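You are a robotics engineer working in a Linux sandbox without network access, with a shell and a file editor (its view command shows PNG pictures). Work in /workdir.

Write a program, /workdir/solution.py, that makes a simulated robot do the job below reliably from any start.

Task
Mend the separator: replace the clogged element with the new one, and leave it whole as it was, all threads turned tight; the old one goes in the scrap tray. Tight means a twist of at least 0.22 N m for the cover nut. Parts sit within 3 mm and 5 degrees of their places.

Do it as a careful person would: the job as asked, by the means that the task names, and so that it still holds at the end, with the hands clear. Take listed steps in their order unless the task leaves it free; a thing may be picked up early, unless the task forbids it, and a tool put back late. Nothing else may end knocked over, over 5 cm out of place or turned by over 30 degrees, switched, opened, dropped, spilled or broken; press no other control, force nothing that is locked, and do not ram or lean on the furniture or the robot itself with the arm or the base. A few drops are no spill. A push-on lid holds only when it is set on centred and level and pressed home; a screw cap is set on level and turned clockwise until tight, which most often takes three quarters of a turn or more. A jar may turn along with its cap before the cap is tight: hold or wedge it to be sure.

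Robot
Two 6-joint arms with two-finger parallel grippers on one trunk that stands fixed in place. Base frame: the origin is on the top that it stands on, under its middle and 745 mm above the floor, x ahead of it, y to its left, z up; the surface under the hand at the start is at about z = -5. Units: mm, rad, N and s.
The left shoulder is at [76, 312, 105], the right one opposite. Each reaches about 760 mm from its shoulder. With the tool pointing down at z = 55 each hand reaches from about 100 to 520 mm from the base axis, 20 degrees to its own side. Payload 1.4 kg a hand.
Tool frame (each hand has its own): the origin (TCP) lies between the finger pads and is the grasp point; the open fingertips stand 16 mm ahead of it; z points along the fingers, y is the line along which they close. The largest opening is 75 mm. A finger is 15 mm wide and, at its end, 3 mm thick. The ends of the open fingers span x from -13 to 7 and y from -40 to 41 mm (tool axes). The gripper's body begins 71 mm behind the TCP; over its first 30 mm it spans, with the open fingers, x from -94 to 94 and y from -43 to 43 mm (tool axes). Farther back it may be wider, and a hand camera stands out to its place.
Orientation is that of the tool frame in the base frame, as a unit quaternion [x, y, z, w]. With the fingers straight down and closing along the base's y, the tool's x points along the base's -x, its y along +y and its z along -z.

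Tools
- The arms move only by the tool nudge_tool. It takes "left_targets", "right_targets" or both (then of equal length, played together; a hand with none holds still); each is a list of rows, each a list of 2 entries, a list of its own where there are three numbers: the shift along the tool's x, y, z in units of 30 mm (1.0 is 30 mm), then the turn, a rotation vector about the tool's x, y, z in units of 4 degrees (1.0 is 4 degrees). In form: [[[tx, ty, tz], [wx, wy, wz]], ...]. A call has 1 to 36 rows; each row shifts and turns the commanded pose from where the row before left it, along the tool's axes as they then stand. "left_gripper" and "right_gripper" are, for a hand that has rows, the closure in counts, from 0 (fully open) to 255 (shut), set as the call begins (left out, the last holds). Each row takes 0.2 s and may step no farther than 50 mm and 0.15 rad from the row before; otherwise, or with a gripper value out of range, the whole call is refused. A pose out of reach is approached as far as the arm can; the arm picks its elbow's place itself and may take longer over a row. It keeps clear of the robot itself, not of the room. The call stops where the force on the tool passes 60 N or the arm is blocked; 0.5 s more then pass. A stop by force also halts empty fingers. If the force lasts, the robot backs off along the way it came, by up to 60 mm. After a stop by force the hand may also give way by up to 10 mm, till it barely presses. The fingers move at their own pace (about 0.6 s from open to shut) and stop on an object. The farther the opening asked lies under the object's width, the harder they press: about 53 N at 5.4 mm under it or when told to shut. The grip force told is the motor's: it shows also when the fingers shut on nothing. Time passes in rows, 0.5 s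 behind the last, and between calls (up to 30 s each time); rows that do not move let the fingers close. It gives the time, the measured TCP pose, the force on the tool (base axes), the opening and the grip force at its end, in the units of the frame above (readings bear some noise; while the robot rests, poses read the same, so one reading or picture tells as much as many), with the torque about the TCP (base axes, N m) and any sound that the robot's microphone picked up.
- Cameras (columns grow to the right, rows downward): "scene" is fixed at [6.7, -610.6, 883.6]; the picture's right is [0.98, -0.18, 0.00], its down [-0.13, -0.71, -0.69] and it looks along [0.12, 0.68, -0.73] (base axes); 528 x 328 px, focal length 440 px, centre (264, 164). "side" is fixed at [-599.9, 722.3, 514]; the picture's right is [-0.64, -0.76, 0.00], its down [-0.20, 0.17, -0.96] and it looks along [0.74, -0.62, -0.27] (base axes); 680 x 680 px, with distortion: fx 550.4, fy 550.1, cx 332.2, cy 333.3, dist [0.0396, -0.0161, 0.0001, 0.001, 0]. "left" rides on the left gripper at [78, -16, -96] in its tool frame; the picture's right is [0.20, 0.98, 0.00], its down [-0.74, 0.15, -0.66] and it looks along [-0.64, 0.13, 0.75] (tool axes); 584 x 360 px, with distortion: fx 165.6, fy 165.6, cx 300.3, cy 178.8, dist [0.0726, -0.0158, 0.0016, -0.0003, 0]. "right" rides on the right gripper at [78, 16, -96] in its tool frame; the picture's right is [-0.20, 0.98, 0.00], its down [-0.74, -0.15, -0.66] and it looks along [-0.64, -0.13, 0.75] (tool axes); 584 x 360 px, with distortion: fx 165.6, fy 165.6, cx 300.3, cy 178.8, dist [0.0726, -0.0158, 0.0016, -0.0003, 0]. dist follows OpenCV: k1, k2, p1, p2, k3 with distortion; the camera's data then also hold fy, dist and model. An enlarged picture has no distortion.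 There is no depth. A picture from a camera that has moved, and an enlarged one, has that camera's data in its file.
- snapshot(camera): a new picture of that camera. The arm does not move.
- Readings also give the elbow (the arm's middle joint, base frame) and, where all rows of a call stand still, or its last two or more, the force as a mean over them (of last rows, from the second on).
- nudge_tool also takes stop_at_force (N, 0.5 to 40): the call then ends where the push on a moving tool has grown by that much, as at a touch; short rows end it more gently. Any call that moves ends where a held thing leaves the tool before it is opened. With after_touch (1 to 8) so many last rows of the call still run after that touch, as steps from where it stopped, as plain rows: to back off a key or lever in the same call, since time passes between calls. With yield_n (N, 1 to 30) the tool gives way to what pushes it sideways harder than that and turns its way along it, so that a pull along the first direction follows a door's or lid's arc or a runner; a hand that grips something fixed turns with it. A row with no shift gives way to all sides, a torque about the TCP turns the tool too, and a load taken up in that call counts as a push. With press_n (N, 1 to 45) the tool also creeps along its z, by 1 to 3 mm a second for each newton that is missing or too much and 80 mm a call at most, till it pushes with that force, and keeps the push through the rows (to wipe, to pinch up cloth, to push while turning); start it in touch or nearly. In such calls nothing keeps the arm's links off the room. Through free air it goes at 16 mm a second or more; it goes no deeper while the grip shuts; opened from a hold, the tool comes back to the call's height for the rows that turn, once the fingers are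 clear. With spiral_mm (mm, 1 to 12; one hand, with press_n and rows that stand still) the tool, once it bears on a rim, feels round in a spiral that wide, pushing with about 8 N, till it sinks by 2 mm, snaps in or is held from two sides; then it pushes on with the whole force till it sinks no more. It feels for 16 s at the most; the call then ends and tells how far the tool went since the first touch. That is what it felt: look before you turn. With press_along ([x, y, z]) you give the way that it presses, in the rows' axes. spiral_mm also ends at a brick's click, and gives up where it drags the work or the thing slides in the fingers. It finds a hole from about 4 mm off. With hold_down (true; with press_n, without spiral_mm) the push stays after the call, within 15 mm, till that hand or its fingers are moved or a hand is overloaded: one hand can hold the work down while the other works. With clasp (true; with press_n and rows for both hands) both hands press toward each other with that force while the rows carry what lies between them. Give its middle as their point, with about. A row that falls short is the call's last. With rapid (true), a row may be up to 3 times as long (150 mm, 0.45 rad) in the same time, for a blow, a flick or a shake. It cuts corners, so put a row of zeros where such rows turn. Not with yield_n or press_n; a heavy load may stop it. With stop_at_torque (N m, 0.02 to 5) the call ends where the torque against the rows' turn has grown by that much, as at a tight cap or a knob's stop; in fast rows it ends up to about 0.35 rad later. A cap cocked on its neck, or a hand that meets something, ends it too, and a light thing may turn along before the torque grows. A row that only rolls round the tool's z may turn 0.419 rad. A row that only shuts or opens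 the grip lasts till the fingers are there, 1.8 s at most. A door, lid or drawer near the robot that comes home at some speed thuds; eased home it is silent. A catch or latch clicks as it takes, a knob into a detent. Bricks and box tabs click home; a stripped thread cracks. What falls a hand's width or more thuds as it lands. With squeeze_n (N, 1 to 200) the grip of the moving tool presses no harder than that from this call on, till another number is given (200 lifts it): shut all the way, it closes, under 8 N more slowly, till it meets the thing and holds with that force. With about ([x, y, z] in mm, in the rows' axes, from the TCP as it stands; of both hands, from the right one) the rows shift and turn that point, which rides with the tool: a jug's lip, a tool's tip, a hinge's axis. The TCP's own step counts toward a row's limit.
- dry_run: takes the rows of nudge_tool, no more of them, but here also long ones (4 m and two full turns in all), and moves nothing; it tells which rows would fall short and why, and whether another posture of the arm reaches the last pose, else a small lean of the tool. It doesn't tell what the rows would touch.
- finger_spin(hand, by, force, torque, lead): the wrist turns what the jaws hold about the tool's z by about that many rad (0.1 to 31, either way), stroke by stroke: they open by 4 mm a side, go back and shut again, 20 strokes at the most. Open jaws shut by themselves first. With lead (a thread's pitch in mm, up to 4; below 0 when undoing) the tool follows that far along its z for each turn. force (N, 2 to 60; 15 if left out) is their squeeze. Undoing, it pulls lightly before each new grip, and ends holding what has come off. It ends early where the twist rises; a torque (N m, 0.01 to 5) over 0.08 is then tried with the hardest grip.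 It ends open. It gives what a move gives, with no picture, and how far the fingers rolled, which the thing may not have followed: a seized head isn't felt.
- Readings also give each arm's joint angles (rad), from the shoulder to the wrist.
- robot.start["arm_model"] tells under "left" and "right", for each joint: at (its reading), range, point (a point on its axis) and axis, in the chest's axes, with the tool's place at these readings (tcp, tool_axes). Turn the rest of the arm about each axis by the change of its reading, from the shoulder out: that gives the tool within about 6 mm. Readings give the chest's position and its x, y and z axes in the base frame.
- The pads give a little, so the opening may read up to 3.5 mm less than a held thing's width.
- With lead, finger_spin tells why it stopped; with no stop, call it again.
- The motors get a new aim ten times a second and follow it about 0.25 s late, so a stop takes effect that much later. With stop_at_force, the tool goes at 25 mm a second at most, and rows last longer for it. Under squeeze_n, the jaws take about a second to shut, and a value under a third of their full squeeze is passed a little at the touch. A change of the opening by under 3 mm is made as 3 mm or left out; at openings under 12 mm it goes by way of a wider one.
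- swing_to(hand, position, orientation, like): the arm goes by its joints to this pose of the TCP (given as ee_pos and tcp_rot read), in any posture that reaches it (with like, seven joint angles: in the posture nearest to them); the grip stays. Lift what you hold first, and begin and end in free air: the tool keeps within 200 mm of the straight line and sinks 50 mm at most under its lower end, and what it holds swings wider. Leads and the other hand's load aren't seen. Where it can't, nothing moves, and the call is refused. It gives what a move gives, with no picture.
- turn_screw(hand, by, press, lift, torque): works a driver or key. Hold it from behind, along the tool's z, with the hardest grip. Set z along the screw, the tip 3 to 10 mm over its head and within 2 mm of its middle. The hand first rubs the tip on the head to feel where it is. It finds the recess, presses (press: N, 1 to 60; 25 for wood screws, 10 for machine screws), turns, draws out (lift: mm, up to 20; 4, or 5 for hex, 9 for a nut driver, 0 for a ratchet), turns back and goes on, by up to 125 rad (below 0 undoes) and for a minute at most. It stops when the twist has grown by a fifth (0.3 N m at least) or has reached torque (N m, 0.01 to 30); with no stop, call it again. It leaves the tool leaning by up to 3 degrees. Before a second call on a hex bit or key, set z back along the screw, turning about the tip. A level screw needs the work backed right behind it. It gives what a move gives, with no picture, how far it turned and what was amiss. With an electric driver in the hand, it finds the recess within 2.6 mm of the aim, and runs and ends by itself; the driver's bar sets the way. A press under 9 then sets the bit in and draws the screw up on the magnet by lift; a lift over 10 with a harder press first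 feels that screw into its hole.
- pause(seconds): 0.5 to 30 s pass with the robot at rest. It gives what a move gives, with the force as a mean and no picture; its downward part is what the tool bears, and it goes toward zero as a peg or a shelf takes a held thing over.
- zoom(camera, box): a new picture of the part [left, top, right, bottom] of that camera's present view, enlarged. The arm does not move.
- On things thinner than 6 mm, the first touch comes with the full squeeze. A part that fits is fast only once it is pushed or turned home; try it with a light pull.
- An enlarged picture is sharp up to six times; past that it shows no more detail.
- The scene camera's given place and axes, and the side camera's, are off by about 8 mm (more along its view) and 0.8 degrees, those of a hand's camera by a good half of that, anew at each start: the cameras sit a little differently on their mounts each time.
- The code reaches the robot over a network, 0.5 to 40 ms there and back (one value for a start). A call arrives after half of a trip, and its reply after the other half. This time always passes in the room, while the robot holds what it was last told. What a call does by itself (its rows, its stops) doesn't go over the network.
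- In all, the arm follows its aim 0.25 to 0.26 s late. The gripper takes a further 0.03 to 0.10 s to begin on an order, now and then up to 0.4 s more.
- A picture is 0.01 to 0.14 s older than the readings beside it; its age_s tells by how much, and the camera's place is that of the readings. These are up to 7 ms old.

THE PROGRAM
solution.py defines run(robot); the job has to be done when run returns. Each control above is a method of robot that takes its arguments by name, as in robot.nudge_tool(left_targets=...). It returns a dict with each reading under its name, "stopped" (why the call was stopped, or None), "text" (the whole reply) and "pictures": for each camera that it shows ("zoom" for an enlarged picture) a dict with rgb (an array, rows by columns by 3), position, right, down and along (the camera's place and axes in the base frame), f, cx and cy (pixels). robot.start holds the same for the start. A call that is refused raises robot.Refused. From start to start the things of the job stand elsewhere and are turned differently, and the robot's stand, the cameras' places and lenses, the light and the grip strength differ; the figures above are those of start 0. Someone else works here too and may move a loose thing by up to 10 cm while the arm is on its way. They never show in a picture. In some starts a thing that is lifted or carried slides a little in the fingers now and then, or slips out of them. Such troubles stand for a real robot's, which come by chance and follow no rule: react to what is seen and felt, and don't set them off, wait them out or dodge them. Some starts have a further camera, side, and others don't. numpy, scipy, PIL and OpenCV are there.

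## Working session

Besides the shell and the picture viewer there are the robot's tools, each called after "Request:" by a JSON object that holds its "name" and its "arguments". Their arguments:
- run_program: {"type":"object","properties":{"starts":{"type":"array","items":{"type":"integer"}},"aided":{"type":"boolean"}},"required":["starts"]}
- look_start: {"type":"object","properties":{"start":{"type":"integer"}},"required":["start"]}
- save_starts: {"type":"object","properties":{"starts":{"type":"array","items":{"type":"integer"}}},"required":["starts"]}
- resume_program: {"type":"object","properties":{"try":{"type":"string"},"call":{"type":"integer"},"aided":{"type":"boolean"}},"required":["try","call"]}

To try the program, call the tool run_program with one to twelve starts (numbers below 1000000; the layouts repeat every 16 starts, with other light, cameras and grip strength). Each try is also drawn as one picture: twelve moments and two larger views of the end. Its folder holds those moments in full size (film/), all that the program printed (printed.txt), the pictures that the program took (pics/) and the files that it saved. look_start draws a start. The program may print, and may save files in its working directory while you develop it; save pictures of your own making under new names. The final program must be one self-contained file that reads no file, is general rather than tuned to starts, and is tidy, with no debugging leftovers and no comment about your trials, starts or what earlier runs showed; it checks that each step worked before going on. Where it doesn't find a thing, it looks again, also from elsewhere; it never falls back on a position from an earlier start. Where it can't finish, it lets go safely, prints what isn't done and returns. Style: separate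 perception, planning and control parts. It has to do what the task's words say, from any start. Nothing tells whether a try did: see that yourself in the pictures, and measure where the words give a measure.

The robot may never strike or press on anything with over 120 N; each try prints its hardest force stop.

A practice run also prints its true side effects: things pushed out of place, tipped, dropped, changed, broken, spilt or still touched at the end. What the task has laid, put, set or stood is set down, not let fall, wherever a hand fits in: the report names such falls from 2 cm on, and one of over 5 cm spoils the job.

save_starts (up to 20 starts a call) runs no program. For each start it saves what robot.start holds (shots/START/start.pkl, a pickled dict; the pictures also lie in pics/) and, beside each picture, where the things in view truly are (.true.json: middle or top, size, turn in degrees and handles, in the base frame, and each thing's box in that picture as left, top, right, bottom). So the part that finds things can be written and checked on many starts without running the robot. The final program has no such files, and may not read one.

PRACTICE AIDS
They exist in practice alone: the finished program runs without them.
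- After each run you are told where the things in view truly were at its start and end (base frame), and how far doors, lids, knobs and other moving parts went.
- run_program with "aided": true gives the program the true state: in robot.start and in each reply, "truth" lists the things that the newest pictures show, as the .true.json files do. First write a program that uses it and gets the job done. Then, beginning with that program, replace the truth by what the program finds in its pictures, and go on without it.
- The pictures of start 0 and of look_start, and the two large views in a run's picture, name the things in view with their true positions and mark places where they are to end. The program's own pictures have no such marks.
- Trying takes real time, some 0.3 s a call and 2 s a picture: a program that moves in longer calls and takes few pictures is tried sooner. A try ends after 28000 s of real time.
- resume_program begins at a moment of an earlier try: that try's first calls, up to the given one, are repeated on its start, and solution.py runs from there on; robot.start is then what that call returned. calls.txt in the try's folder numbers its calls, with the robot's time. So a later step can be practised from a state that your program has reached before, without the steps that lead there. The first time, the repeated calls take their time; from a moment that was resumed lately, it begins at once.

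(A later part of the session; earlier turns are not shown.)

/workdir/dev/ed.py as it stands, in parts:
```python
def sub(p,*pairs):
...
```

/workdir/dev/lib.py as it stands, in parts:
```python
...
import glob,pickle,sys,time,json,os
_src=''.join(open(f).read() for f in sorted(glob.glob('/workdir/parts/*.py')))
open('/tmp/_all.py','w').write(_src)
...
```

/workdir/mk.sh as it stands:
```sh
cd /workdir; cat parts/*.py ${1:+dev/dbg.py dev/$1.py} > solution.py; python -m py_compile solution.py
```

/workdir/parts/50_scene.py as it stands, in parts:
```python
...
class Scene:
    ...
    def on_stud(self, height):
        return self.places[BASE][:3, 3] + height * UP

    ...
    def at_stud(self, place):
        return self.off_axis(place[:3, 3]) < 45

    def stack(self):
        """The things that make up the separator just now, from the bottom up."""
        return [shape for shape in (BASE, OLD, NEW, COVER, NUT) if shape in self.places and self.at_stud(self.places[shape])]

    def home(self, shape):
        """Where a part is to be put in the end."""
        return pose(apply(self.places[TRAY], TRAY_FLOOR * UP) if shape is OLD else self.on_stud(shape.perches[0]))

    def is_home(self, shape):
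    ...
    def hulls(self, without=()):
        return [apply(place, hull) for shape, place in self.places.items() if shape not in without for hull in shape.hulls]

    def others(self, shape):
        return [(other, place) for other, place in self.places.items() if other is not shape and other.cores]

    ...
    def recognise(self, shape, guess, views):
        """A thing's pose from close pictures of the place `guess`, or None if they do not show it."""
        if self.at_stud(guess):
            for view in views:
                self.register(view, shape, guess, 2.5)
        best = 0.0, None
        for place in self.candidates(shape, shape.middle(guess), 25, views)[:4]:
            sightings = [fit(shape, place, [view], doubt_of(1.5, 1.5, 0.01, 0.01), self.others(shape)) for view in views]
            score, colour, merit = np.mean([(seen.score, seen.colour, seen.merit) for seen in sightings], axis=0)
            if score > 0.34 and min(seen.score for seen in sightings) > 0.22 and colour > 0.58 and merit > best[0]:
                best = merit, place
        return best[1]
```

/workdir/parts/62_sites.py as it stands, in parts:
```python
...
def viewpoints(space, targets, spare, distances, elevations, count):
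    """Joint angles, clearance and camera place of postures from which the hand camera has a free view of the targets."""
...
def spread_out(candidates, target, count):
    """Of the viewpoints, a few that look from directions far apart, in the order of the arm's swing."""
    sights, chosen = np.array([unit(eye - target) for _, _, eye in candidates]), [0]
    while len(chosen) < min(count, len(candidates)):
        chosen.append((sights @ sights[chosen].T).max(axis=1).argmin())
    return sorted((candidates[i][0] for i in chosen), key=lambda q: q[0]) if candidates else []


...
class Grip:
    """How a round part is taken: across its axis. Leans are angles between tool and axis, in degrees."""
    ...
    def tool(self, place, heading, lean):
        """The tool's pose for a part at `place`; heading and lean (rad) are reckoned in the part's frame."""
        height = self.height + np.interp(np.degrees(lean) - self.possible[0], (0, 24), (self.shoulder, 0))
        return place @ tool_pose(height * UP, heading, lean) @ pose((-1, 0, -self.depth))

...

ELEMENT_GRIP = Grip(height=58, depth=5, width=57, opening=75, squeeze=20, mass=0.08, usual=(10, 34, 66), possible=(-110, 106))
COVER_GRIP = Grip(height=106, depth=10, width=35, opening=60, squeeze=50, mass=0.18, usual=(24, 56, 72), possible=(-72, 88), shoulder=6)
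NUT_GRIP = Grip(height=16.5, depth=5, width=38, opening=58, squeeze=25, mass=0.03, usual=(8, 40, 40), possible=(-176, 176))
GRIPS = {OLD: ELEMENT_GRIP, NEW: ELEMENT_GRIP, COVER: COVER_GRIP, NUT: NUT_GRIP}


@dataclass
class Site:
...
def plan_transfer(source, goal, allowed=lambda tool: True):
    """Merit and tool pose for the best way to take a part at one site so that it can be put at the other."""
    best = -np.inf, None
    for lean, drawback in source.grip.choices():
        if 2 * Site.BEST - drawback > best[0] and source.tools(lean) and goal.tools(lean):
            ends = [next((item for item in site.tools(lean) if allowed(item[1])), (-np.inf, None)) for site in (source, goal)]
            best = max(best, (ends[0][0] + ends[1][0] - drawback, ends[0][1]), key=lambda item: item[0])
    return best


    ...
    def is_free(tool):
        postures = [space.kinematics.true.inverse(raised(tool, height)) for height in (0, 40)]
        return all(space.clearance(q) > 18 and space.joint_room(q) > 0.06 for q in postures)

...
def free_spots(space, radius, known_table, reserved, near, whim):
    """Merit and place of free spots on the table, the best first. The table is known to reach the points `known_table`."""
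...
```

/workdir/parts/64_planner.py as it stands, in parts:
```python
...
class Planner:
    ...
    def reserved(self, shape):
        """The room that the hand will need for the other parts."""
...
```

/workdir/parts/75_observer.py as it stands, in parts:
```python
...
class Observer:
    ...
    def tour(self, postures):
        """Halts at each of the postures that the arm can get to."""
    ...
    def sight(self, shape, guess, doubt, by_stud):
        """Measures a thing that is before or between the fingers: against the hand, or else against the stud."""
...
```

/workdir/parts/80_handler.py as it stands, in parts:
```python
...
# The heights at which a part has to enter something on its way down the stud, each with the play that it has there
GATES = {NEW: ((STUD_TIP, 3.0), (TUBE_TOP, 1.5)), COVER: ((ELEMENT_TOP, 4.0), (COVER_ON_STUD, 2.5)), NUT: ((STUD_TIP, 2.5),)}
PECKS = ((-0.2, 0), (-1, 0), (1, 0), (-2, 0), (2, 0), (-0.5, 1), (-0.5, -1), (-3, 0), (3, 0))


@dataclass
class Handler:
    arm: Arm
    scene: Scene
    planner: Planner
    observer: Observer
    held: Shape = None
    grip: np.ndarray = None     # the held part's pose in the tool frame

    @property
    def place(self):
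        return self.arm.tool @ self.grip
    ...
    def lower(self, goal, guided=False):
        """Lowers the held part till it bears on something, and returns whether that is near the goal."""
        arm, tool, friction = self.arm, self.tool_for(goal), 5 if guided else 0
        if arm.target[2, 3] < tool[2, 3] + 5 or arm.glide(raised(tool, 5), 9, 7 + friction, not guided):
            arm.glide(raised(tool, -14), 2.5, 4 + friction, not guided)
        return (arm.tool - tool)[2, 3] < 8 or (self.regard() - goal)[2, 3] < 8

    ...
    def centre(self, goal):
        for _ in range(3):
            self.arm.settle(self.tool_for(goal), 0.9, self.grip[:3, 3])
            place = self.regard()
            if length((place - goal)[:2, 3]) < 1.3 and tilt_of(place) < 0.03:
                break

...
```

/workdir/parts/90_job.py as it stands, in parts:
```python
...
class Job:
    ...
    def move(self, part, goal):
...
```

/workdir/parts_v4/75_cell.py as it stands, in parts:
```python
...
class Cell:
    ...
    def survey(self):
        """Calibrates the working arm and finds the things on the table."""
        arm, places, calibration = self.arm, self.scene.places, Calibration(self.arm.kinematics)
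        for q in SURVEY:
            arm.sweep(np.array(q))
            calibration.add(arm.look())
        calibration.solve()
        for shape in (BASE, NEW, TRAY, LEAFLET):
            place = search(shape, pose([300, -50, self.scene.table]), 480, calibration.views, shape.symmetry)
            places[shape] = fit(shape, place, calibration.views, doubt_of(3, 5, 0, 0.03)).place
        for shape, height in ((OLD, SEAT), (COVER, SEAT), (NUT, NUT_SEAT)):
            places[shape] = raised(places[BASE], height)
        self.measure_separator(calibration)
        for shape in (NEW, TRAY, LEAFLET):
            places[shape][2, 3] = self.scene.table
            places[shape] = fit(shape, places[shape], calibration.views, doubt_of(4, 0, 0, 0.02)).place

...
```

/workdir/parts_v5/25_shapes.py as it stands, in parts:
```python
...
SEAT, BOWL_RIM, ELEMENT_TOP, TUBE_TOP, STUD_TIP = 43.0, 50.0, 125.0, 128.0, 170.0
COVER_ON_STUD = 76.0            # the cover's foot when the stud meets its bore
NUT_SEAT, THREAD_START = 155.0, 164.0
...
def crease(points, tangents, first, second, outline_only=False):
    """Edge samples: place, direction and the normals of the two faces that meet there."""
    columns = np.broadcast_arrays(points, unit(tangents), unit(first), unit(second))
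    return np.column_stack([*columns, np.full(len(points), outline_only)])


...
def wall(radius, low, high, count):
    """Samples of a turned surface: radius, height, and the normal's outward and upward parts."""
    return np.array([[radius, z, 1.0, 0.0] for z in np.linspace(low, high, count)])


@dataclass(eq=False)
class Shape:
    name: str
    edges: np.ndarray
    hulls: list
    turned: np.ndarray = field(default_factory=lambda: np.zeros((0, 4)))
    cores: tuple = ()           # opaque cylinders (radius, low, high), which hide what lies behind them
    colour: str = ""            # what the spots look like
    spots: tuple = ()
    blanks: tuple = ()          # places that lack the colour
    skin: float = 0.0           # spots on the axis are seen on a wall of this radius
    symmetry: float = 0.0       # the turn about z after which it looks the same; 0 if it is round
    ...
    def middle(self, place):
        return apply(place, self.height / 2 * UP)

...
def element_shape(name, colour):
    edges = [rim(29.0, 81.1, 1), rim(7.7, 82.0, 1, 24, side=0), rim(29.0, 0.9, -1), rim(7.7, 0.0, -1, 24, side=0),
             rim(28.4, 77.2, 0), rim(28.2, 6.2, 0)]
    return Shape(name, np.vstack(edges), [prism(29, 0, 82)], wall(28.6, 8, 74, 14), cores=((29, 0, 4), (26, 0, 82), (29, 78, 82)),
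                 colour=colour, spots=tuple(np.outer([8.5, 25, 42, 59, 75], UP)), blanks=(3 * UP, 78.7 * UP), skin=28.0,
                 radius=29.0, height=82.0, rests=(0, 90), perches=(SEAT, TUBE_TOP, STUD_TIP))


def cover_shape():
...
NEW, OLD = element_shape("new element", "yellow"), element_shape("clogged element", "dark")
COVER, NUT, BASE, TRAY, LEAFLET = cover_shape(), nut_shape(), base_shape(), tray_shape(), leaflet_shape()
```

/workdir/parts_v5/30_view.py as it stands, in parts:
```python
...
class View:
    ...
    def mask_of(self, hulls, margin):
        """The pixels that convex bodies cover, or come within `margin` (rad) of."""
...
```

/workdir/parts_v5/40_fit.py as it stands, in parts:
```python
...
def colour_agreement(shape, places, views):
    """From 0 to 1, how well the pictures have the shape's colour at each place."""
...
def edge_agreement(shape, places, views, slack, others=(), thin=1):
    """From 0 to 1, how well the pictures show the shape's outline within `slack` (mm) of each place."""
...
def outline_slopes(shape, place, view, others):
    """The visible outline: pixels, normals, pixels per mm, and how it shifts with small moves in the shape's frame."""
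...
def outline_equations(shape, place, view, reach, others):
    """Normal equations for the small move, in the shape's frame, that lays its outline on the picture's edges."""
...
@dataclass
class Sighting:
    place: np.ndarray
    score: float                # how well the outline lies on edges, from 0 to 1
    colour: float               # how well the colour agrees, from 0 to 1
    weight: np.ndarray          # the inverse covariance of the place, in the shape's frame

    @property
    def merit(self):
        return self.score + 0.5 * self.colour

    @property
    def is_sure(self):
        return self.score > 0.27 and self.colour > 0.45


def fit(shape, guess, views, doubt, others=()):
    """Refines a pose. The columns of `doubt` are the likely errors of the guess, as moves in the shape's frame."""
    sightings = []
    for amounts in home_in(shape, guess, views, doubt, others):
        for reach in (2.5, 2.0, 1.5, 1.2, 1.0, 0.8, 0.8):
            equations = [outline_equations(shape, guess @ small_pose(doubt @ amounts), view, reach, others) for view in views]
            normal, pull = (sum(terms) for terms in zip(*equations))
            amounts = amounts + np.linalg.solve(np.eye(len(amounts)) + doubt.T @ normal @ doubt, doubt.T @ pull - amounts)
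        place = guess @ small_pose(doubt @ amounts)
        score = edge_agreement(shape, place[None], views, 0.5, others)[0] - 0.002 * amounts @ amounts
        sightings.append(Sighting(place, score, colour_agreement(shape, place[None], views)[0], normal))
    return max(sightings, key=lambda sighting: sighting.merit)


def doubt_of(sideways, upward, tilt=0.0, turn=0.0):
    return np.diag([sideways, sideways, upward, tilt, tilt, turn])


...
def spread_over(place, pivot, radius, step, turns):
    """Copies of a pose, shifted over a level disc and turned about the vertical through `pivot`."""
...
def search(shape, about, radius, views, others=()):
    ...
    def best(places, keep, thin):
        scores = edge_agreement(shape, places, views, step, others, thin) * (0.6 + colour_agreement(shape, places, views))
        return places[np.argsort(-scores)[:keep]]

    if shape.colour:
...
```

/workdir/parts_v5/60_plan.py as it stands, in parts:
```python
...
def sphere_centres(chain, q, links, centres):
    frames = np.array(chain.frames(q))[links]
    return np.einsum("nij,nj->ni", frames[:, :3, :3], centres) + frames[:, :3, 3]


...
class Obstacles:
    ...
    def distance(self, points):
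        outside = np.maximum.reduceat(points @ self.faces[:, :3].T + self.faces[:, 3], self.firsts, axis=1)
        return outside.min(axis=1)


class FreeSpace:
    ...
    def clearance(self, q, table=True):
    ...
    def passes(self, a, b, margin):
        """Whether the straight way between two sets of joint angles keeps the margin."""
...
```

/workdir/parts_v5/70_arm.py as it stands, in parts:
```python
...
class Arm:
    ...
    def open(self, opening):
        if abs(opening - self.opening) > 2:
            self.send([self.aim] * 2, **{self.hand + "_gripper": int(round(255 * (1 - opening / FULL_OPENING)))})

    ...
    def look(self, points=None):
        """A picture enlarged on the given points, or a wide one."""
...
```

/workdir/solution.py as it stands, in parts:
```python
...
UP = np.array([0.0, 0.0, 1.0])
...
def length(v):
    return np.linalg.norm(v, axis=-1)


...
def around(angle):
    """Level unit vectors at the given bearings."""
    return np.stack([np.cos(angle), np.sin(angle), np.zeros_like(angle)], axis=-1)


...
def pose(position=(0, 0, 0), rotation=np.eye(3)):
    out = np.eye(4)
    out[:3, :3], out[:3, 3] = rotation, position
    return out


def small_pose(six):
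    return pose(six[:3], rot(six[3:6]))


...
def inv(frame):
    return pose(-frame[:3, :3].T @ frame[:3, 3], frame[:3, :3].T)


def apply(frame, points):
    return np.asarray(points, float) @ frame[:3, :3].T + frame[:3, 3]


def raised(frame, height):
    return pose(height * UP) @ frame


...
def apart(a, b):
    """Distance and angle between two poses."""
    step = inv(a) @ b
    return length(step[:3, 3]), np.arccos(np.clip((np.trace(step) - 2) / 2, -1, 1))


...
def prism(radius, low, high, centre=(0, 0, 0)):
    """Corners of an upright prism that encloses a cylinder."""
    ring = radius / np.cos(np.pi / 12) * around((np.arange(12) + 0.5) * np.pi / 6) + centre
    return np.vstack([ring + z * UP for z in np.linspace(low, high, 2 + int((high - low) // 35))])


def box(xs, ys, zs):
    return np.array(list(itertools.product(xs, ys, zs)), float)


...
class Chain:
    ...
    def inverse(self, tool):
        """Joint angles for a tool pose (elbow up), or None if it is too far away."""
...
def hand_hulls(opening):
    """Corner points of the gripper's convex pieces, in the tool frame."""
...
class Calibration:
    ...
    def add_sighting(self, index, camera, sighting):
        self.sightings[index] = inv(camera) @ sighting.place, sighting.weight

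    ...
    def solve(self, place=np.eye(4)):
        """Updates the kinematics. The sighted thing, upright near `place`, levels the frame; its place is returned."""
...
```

```bash
cd /workdir && cat > dev/_e.py <<'E'
from ed import sub
def lines(p,**repl):
    p='/workdir/parts/'+p; L=open(p).read().split('\n')
    for k,v in repl.items():
        a,_,b=k[1:].partition('_'); a=int(a); b=int(b or a)
        L[a-1:b]=[v.strip('\n')]+[None]*(b-a)
    open(p,'w').write('\n'.join(l for l in L if l is not None))
lines('25_shapes.py',
l109_111='''
    cores = tuple((radius, low + height, high + height) for radius, low, high in upper.cores)
    return replace(lower, edges=np.vstack([lower.edges, edges]), cores=lower.cores + cores,
                   turned=np.vstack([lower.turned, upper.turned + [0, height, 0, 0]]))''',
l117_119='''
    return Shape(name, np.vstack(edges), [prism(29, 0, 82)], wall(28.6, 8, 74, 14),
                 cores=((29, 0, 4), (26, 0, 82), (29, 78, 82)), colour=colour,
                 spots=tuple(np.outer([8.5, 25, 42, 59, 75], UP)), blanks=(3 * UP, 78.7 * UP), skin=28.0,
                 radius=29.0, height=82.0, rests=(0, 90), perches=(SEAT, TUBE_TOP, STUD_TIP))''',
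l139_143='''
        for points, normal in ((19.7 * out, out), (scallop, inward)):
            for z, facing in ((low, -1), (high, 1)):
                edges.append(crease(points + z * UP, np.cross(UP, normal), normal, facing * UP))
        facets = around(lobe + np.radians([-30, -11.5, -4, 4, 11.5, 30]))
        for corner, before, after in zip(around(lobe + np.radians([-15, -7.5, 0, 7.5, 15])), facets, facets[1:]):
            points = 19.8 * corner + np.linspace(low + 2, high - 2, 4)[:, None] * UP
            edges.append(crease(points, UP, before, after, outline_only=True))''')
lines('30_view.py',
l59='''
        body = [apply(self.tool, hull) for hull in hand_hulls(self.opening) if hull[:, 2].max() < 0]
        self.covered = self.mask_of(body, 0.005)''',
l86_88='''
        ratio, none, full = {"red": (red / green, 1.25, 1.65),
                             "yellow": (green / blue, 1.3, 1.7),
                             "dark": (green / self.light, 0.85, 0.6),
                             "pale": (green / self.light, 0.55, 0.85)}[colour]
        return np.clip((ratio - none) / (full - none), 0, 1)''')
lines('40_fit.py',
l33='''
        halves = np.array_split(places, 2)
        return np.concatenate([edge_agreement(shape, half, views, slack, others, thin) for half in halves])''',
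l85='''
    outlines = [outline_slopes(shape, guess, view, others) for view in views]
    slopes = np.vstack([slope / scale for _, _, scale, slope in outlines]) @ doubt''',
l99='''
        scatter = random.normal(size=(40 * len(best), count)) * np.minimum(0.9, 0.7 * slack / effect)
        tries = np.repeat(best, 40, axis=0) + scatter''',
l124_126='''
            place = guess @ small_pose(doubt @ amounts)
            equations = [outline_equations(shape, place, view, reach, others) for view in views]
            normal, pull = (sum(terms) for terms in zip(*equations))
            stiffness = np.eye(len(amounts)) + doubt.T @ normal @ doubt
            amounts = amounts + np.linalg.solve(stiffness, doubt.T @ pull - amounts)''',
l163='''
        scores = edge_agreement(shape, places, views, step, others, thin)
        scores *= 0.6 + colour_agreement(shape, places, views)''',
l171='''
        turns = np.unique([-turn, 0, turn])
        finer = [spread_over(place, shape.middle(place), 1.2 * step, step, turns) for place in places]''')
lines('50_scene.py',
l30='''
        return [shape for shape in (BASE, OLD, NEW, COVER, NUT)
                if shape in self.places and self.at_stud(self.places[shape])]''',
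l68='''
        return [apply(place, hull) for shape, place in self.places.items() if shape not in without
                for hull in shape.hulls]''',
l74='''
        """Corrects where a picture was taken from by the separator in it, without the part that is near `guess`."""''',
l87='''
            for height in shape.perches:
                sightings.append(fit(shape, pose(self.on_stud(height)), views, doubt_of(2, 3, 0.03, 0.5), others))''',
l97='''
            sightings = [fit(shape, place, [view], doubt, self.others(shape)) for view in views]''')
sub('parts/50_scene.py','        best = 0.0, None\n','        best, doubt = (0.0, None), doubt_of(1.5, 1.5, 0.01, 0.01)\n')
lines('60_plan.py',
l32='''
    cube = box((-1, 1), (-1, 1), (-1, 1))
    corners = sphere_centres(idle.true, idle_angles, links, centres)[:, None] + radii[:, None, None] * cube''',
l80='''
        rooms = [self.clearance(self.kinematics.true.inverse(raised(tool, rise))) for rise in rises]
        return rises[np.minimum(rooms, 22).argmax()]''',
l83='''
        """Whether the camera sees the points past the arm, and past all that is farther than `spare` from them."""''',
l123_124='''
            if all(self.clearance(b) > margin and self.passes(a, b, margin) for a, b in zip(way, way[1:])):
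                return way''')
lines('62_sites.py',
l6='''
    """Joint angles, clearance and camera place of postures from which the hand camera sees the targets."""''',
l57_59='''
ELEMENT_GRIP = Grip(height=58, depth=5, width=57, opening=75, squeeze=20, mass=0.08,
                    usual=(10, 34, 66), possible=(-110, 106))
COVER_GRIP = Grip(height=106, depth=10, width=35, opening=60, squeeze=50, mass=0.18,
                  usual=(24, 56, 72), possible=(-72, 88), shoulder=6)
NUT_GRIP = Grip(height=16.5, depth=5, width=38, opening=58, squeeze=25, mass=0.03,
                usual=(8, 40, 40), possible=(-176, 176))''',
l89='''
            tools = [self.grip.tool(self.place, heading, lean) for heading in headings]
            rated = [(self.merit(tool), tool) for tool in tools]''',
l99='''
            ends = [next((item for item in site.tools(lean) if allowed(item[1])), (-np.inf, None))
                    for site in (source, goal)]''',
l114_115='''
        rated = [(is_free(grip.tool(pose(place), heading, lean)), heading) for heading in headings]
        for free, group in itertools.groupby(rated, key=lambda item: item[0]):
            run = [heading for _, heading in group]''',
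l124='''
    """Merit and place of free spots, the best first. The table is known to reach the points `known_table`."""''',
l130='''
    gaps = [bodies.distance(spots + z * UP) for bodies in (space.obstacles, reserved) for z in (5, 60, 120)]
    free = np.min(gaps, axis=0) - radius''')
lines('64_planner.py',
l28='''
        loose = [part for part in (NEW, COVER, NUT) if part is not shape and part not in scene.stack()]
        moves += [(part, scene.places[part], scene.home(part)) for part in loose]''',
l37='''
        space = self.space(without=[shape])
        spots = free_spots(space, radius, table, self.reserved(shape), scene.on_stud(0), self.whim)''')
lines('70_arm.py',
l58='''
        rows = [[(move[:3] / 30).tolist(), (np.degrees(move[3:]) / 4).tolist()] for move in moves]
        return {self.hand + "_targets": rows}''',
l153='''
            miss = length(apply(goal, point) - apply(self.tool, point))
            if miss < tolerance and apart(goal, self.tool)[1] < 0.012 * tolerance:''')
lines('75_observer.py',
l39='''
        for shape, height in ((OLD, SEAT), (COVER, SEAT), (NUT, NUT_SEAT)):
            places[shape] = raised(places[BASE], height)''',
l57='''
        sighting = fit(NUT, raised(places[NUT], 1), list(details.values()), doubt_of(0, 2.5, 0, 0.6))
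        nut = inv(places[BASE]) @ sighting.place''',
l60='''
            sighting = fit(whole, places[BASE], [view], doubt_of(2, 2, 0.015, 0.015), element)
            calibration.add_sighting(index, view.camera, sighting)''',
l75_76='''
        space, frame = self.planner.space(floor=90), prism(size, -min(size, 70), min(size, 70), centre)
        options = viewpoints(space, centre[None], size + 15, (0.5 * size + 150, 380), (0.55, 1.25), 50)
        return [self.arm.look(frame) for _ in self.tour(spread_out(options, centre, count))]''')
lines('80_handler.py',
l6='''
GATES = {NEW: ((STUD_TIP, 3.0), (TUBE_TOP, 1.5)),
         COVER: ((ELEMENT_TOP, 4.0), (COVER_ON_STUD, 2.5)),
         NUT: ((STUD_TIP, 2.5),)}
# Where a part is tried at a gate, ahead and sideways of the hand, in multiples of the play''')
lines('85_nut.py',
l27='''
        places = self.scene.places
        places[NUT] = self.handler.observer.sight(NUT, places[NUT], doubt_of(0.7, 2, 0, 0.5), by_stud=True)''',
l56='''
        """Turns the nut off and lifts it. Near the thread's end each stroke pulls lightly, to feel it come loose."""''')
lines('90_job.py',
l58='''
            in_doubt = shape not in self.scene.stack() or (shape is COVER and self.scene.thread == "jammed")
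            if in_doubt and shape is not self.part:''',
l81_82='''
        astray = [part for part in (OLD, NEW, COVER, NUT) if not self.scene.is_home(part)]
        items = [f"the {part.name} is not in its place" for part in astray]
        return items if self.scene.thread == "tight" else items + ["the nut is not tight"]''')
sub('parts/80_handler.py','''class Handler:
''','''class Handler:
    """Moves the parts, and checks by eye and by feel how each move went."""
''')
sub('parts/25_shapes.py','''class Shape:
''','''class Shape:
    """What a thing looks like, how much room it takes and how it can rest."""
''')
sub('parts/40_fit.py','''class Sighting:
''','''class Sighting:
    """A pose at which a thing was seen, and how well the pictures bear it out."""
''')
sub('parts/62_sites.py','''            run = [heading for _, heading in group]
            if free and run[-1] - run[0] - 0.03 * drawback > best[0]:
                best = run[-1] - run[0] - 0.03 * drawback, (lean, run[0], run[-1])
''','''            arc = [heading for _, heading in group]
            merit = arc[-1] - arc[0] - 0.03 * drawback
            if free and merit > best[0]:
                best = merit, (lean, arc[0], arc[-1])
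''')
E
cp -r parts /tmp/parts_before; (cd dev; python _e.py); sh mk.sh; awk 'length>120' solution.py; diff -r /tmp/parts_before parts | grep "^<" | awk 'length<=122'; cd dev; python mock.py nominal 1 0 2 5 12 | cut -c1-330
```

```text
<     return replace(lower, edges=np.vstack([lower.edges, edges]),
<                    turned=np.vstack([lower.turned, upper.turned + [0, height, 0, 0]]),
<                  colour=colour, spots=tuple(np.outer([8.5, 25, 42, 59, 75], UP)), blanks=(3 * UP, 78.7 * UP), skin=28.0,
<             edges.append(crease(points + z * UP, np.cross(UP, normal), normal, facing * UP))
<             points = 19.8 * around(lobe + angle) + np.linspace(low + 2, high - 2, 4)[:, None] * UP
<             edges.append(crease(points, UP, around(lobe + before), around(lobe + after), outline_only=True))
<         measure = {"red": lambda: (red / green - 1.25) / 0.4, "yellow": lambda: (green / blue - 1.3) / 0.4,
<         return np.clip(measure, 0, 1)
<         best = 0.0, None
<             run = list(run)
<             if free and run[-1] - run[0] - 0.03 * drawback > best[0]:
<                 best = run[-1] - run[0] - 0.03 * drawback, (lean, run[0], run[-1])
<         return items + ["the nut is not tight"] * (self.scene.thread != "tight")
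0/1 | cov 40/60 c52 j0.25 > 40/13 c40 j0.69 | fil 56/7 c38 j0.97 > 58/0 c40 j0.59 | clo 34/7 c38 j0.97 > 33/-18 c30 j0.53 | new 42/-27 c21 j0.40 > 41/9 c43 j1.12 | fil 55/20 c49 j0.71 > 55/10 c43 j0.97 | cov 39/19 c52 j0.70 > 39/0 c68 j0.82 t555 cpu6
2/1 | cov 40/51 c87 j0.17 > 40/-2 c28 j0.44 | fil 56/-26 c33 j0.42 > 58/-3 c38 j0.93 | clo 34/-25 c37 j0.65 > 34/16 c33 j0.95 | new 26/-43 c34 j0.52 > 25/-14 c29 j0.60 | fil 55/-2 c50 j1.02 > 56/-24 c28 j0.40 | cov 39/-4 c28 j0.43 > 39/3 c36 j0.51 t553 cpu7
5/1 | cov 40/63 c48 j0.20 > 40/65 c37 j0.75 | fil 56/4 c44 j0.85 > 58/-14 c28 j1.17 | clo 34/4 c54 j0.95 > 33/36 c21 j0.58 | new 34/-37 c20 j0.43 > 34/0 c64 j0.95 | fil 56/49 c52 j0.58 > 56/0 c66 j0.85 | cov 39/69 c36 j0.66 > 39/0 c78 j0.79 t539 cpu6
12/1 | cov 40/63 c97 j0.21 > 40/43 c36 j0.79 | fil 48/2 c69 j1.04 > 50/-20 c31 j0.82 | clo 34/2 c63 j0.97 > 34/-37 c32 j0.51 | new 42/-27 c32 j0.39 > 41/0 c55 j1.01 | fil 55/43 c50 j0.61 > 55/1 c63 j0.87 | cov 39/43 c36 j0.78 > 39/1 c74 j0.81 t545 cpu7
```

```bash
cd /workdir && sh mk.sh && wc solution.py && python -c "import ast;ast.parse(open('solution.py').read())"
```

```text
 2081 11578 99604 solution.py
```

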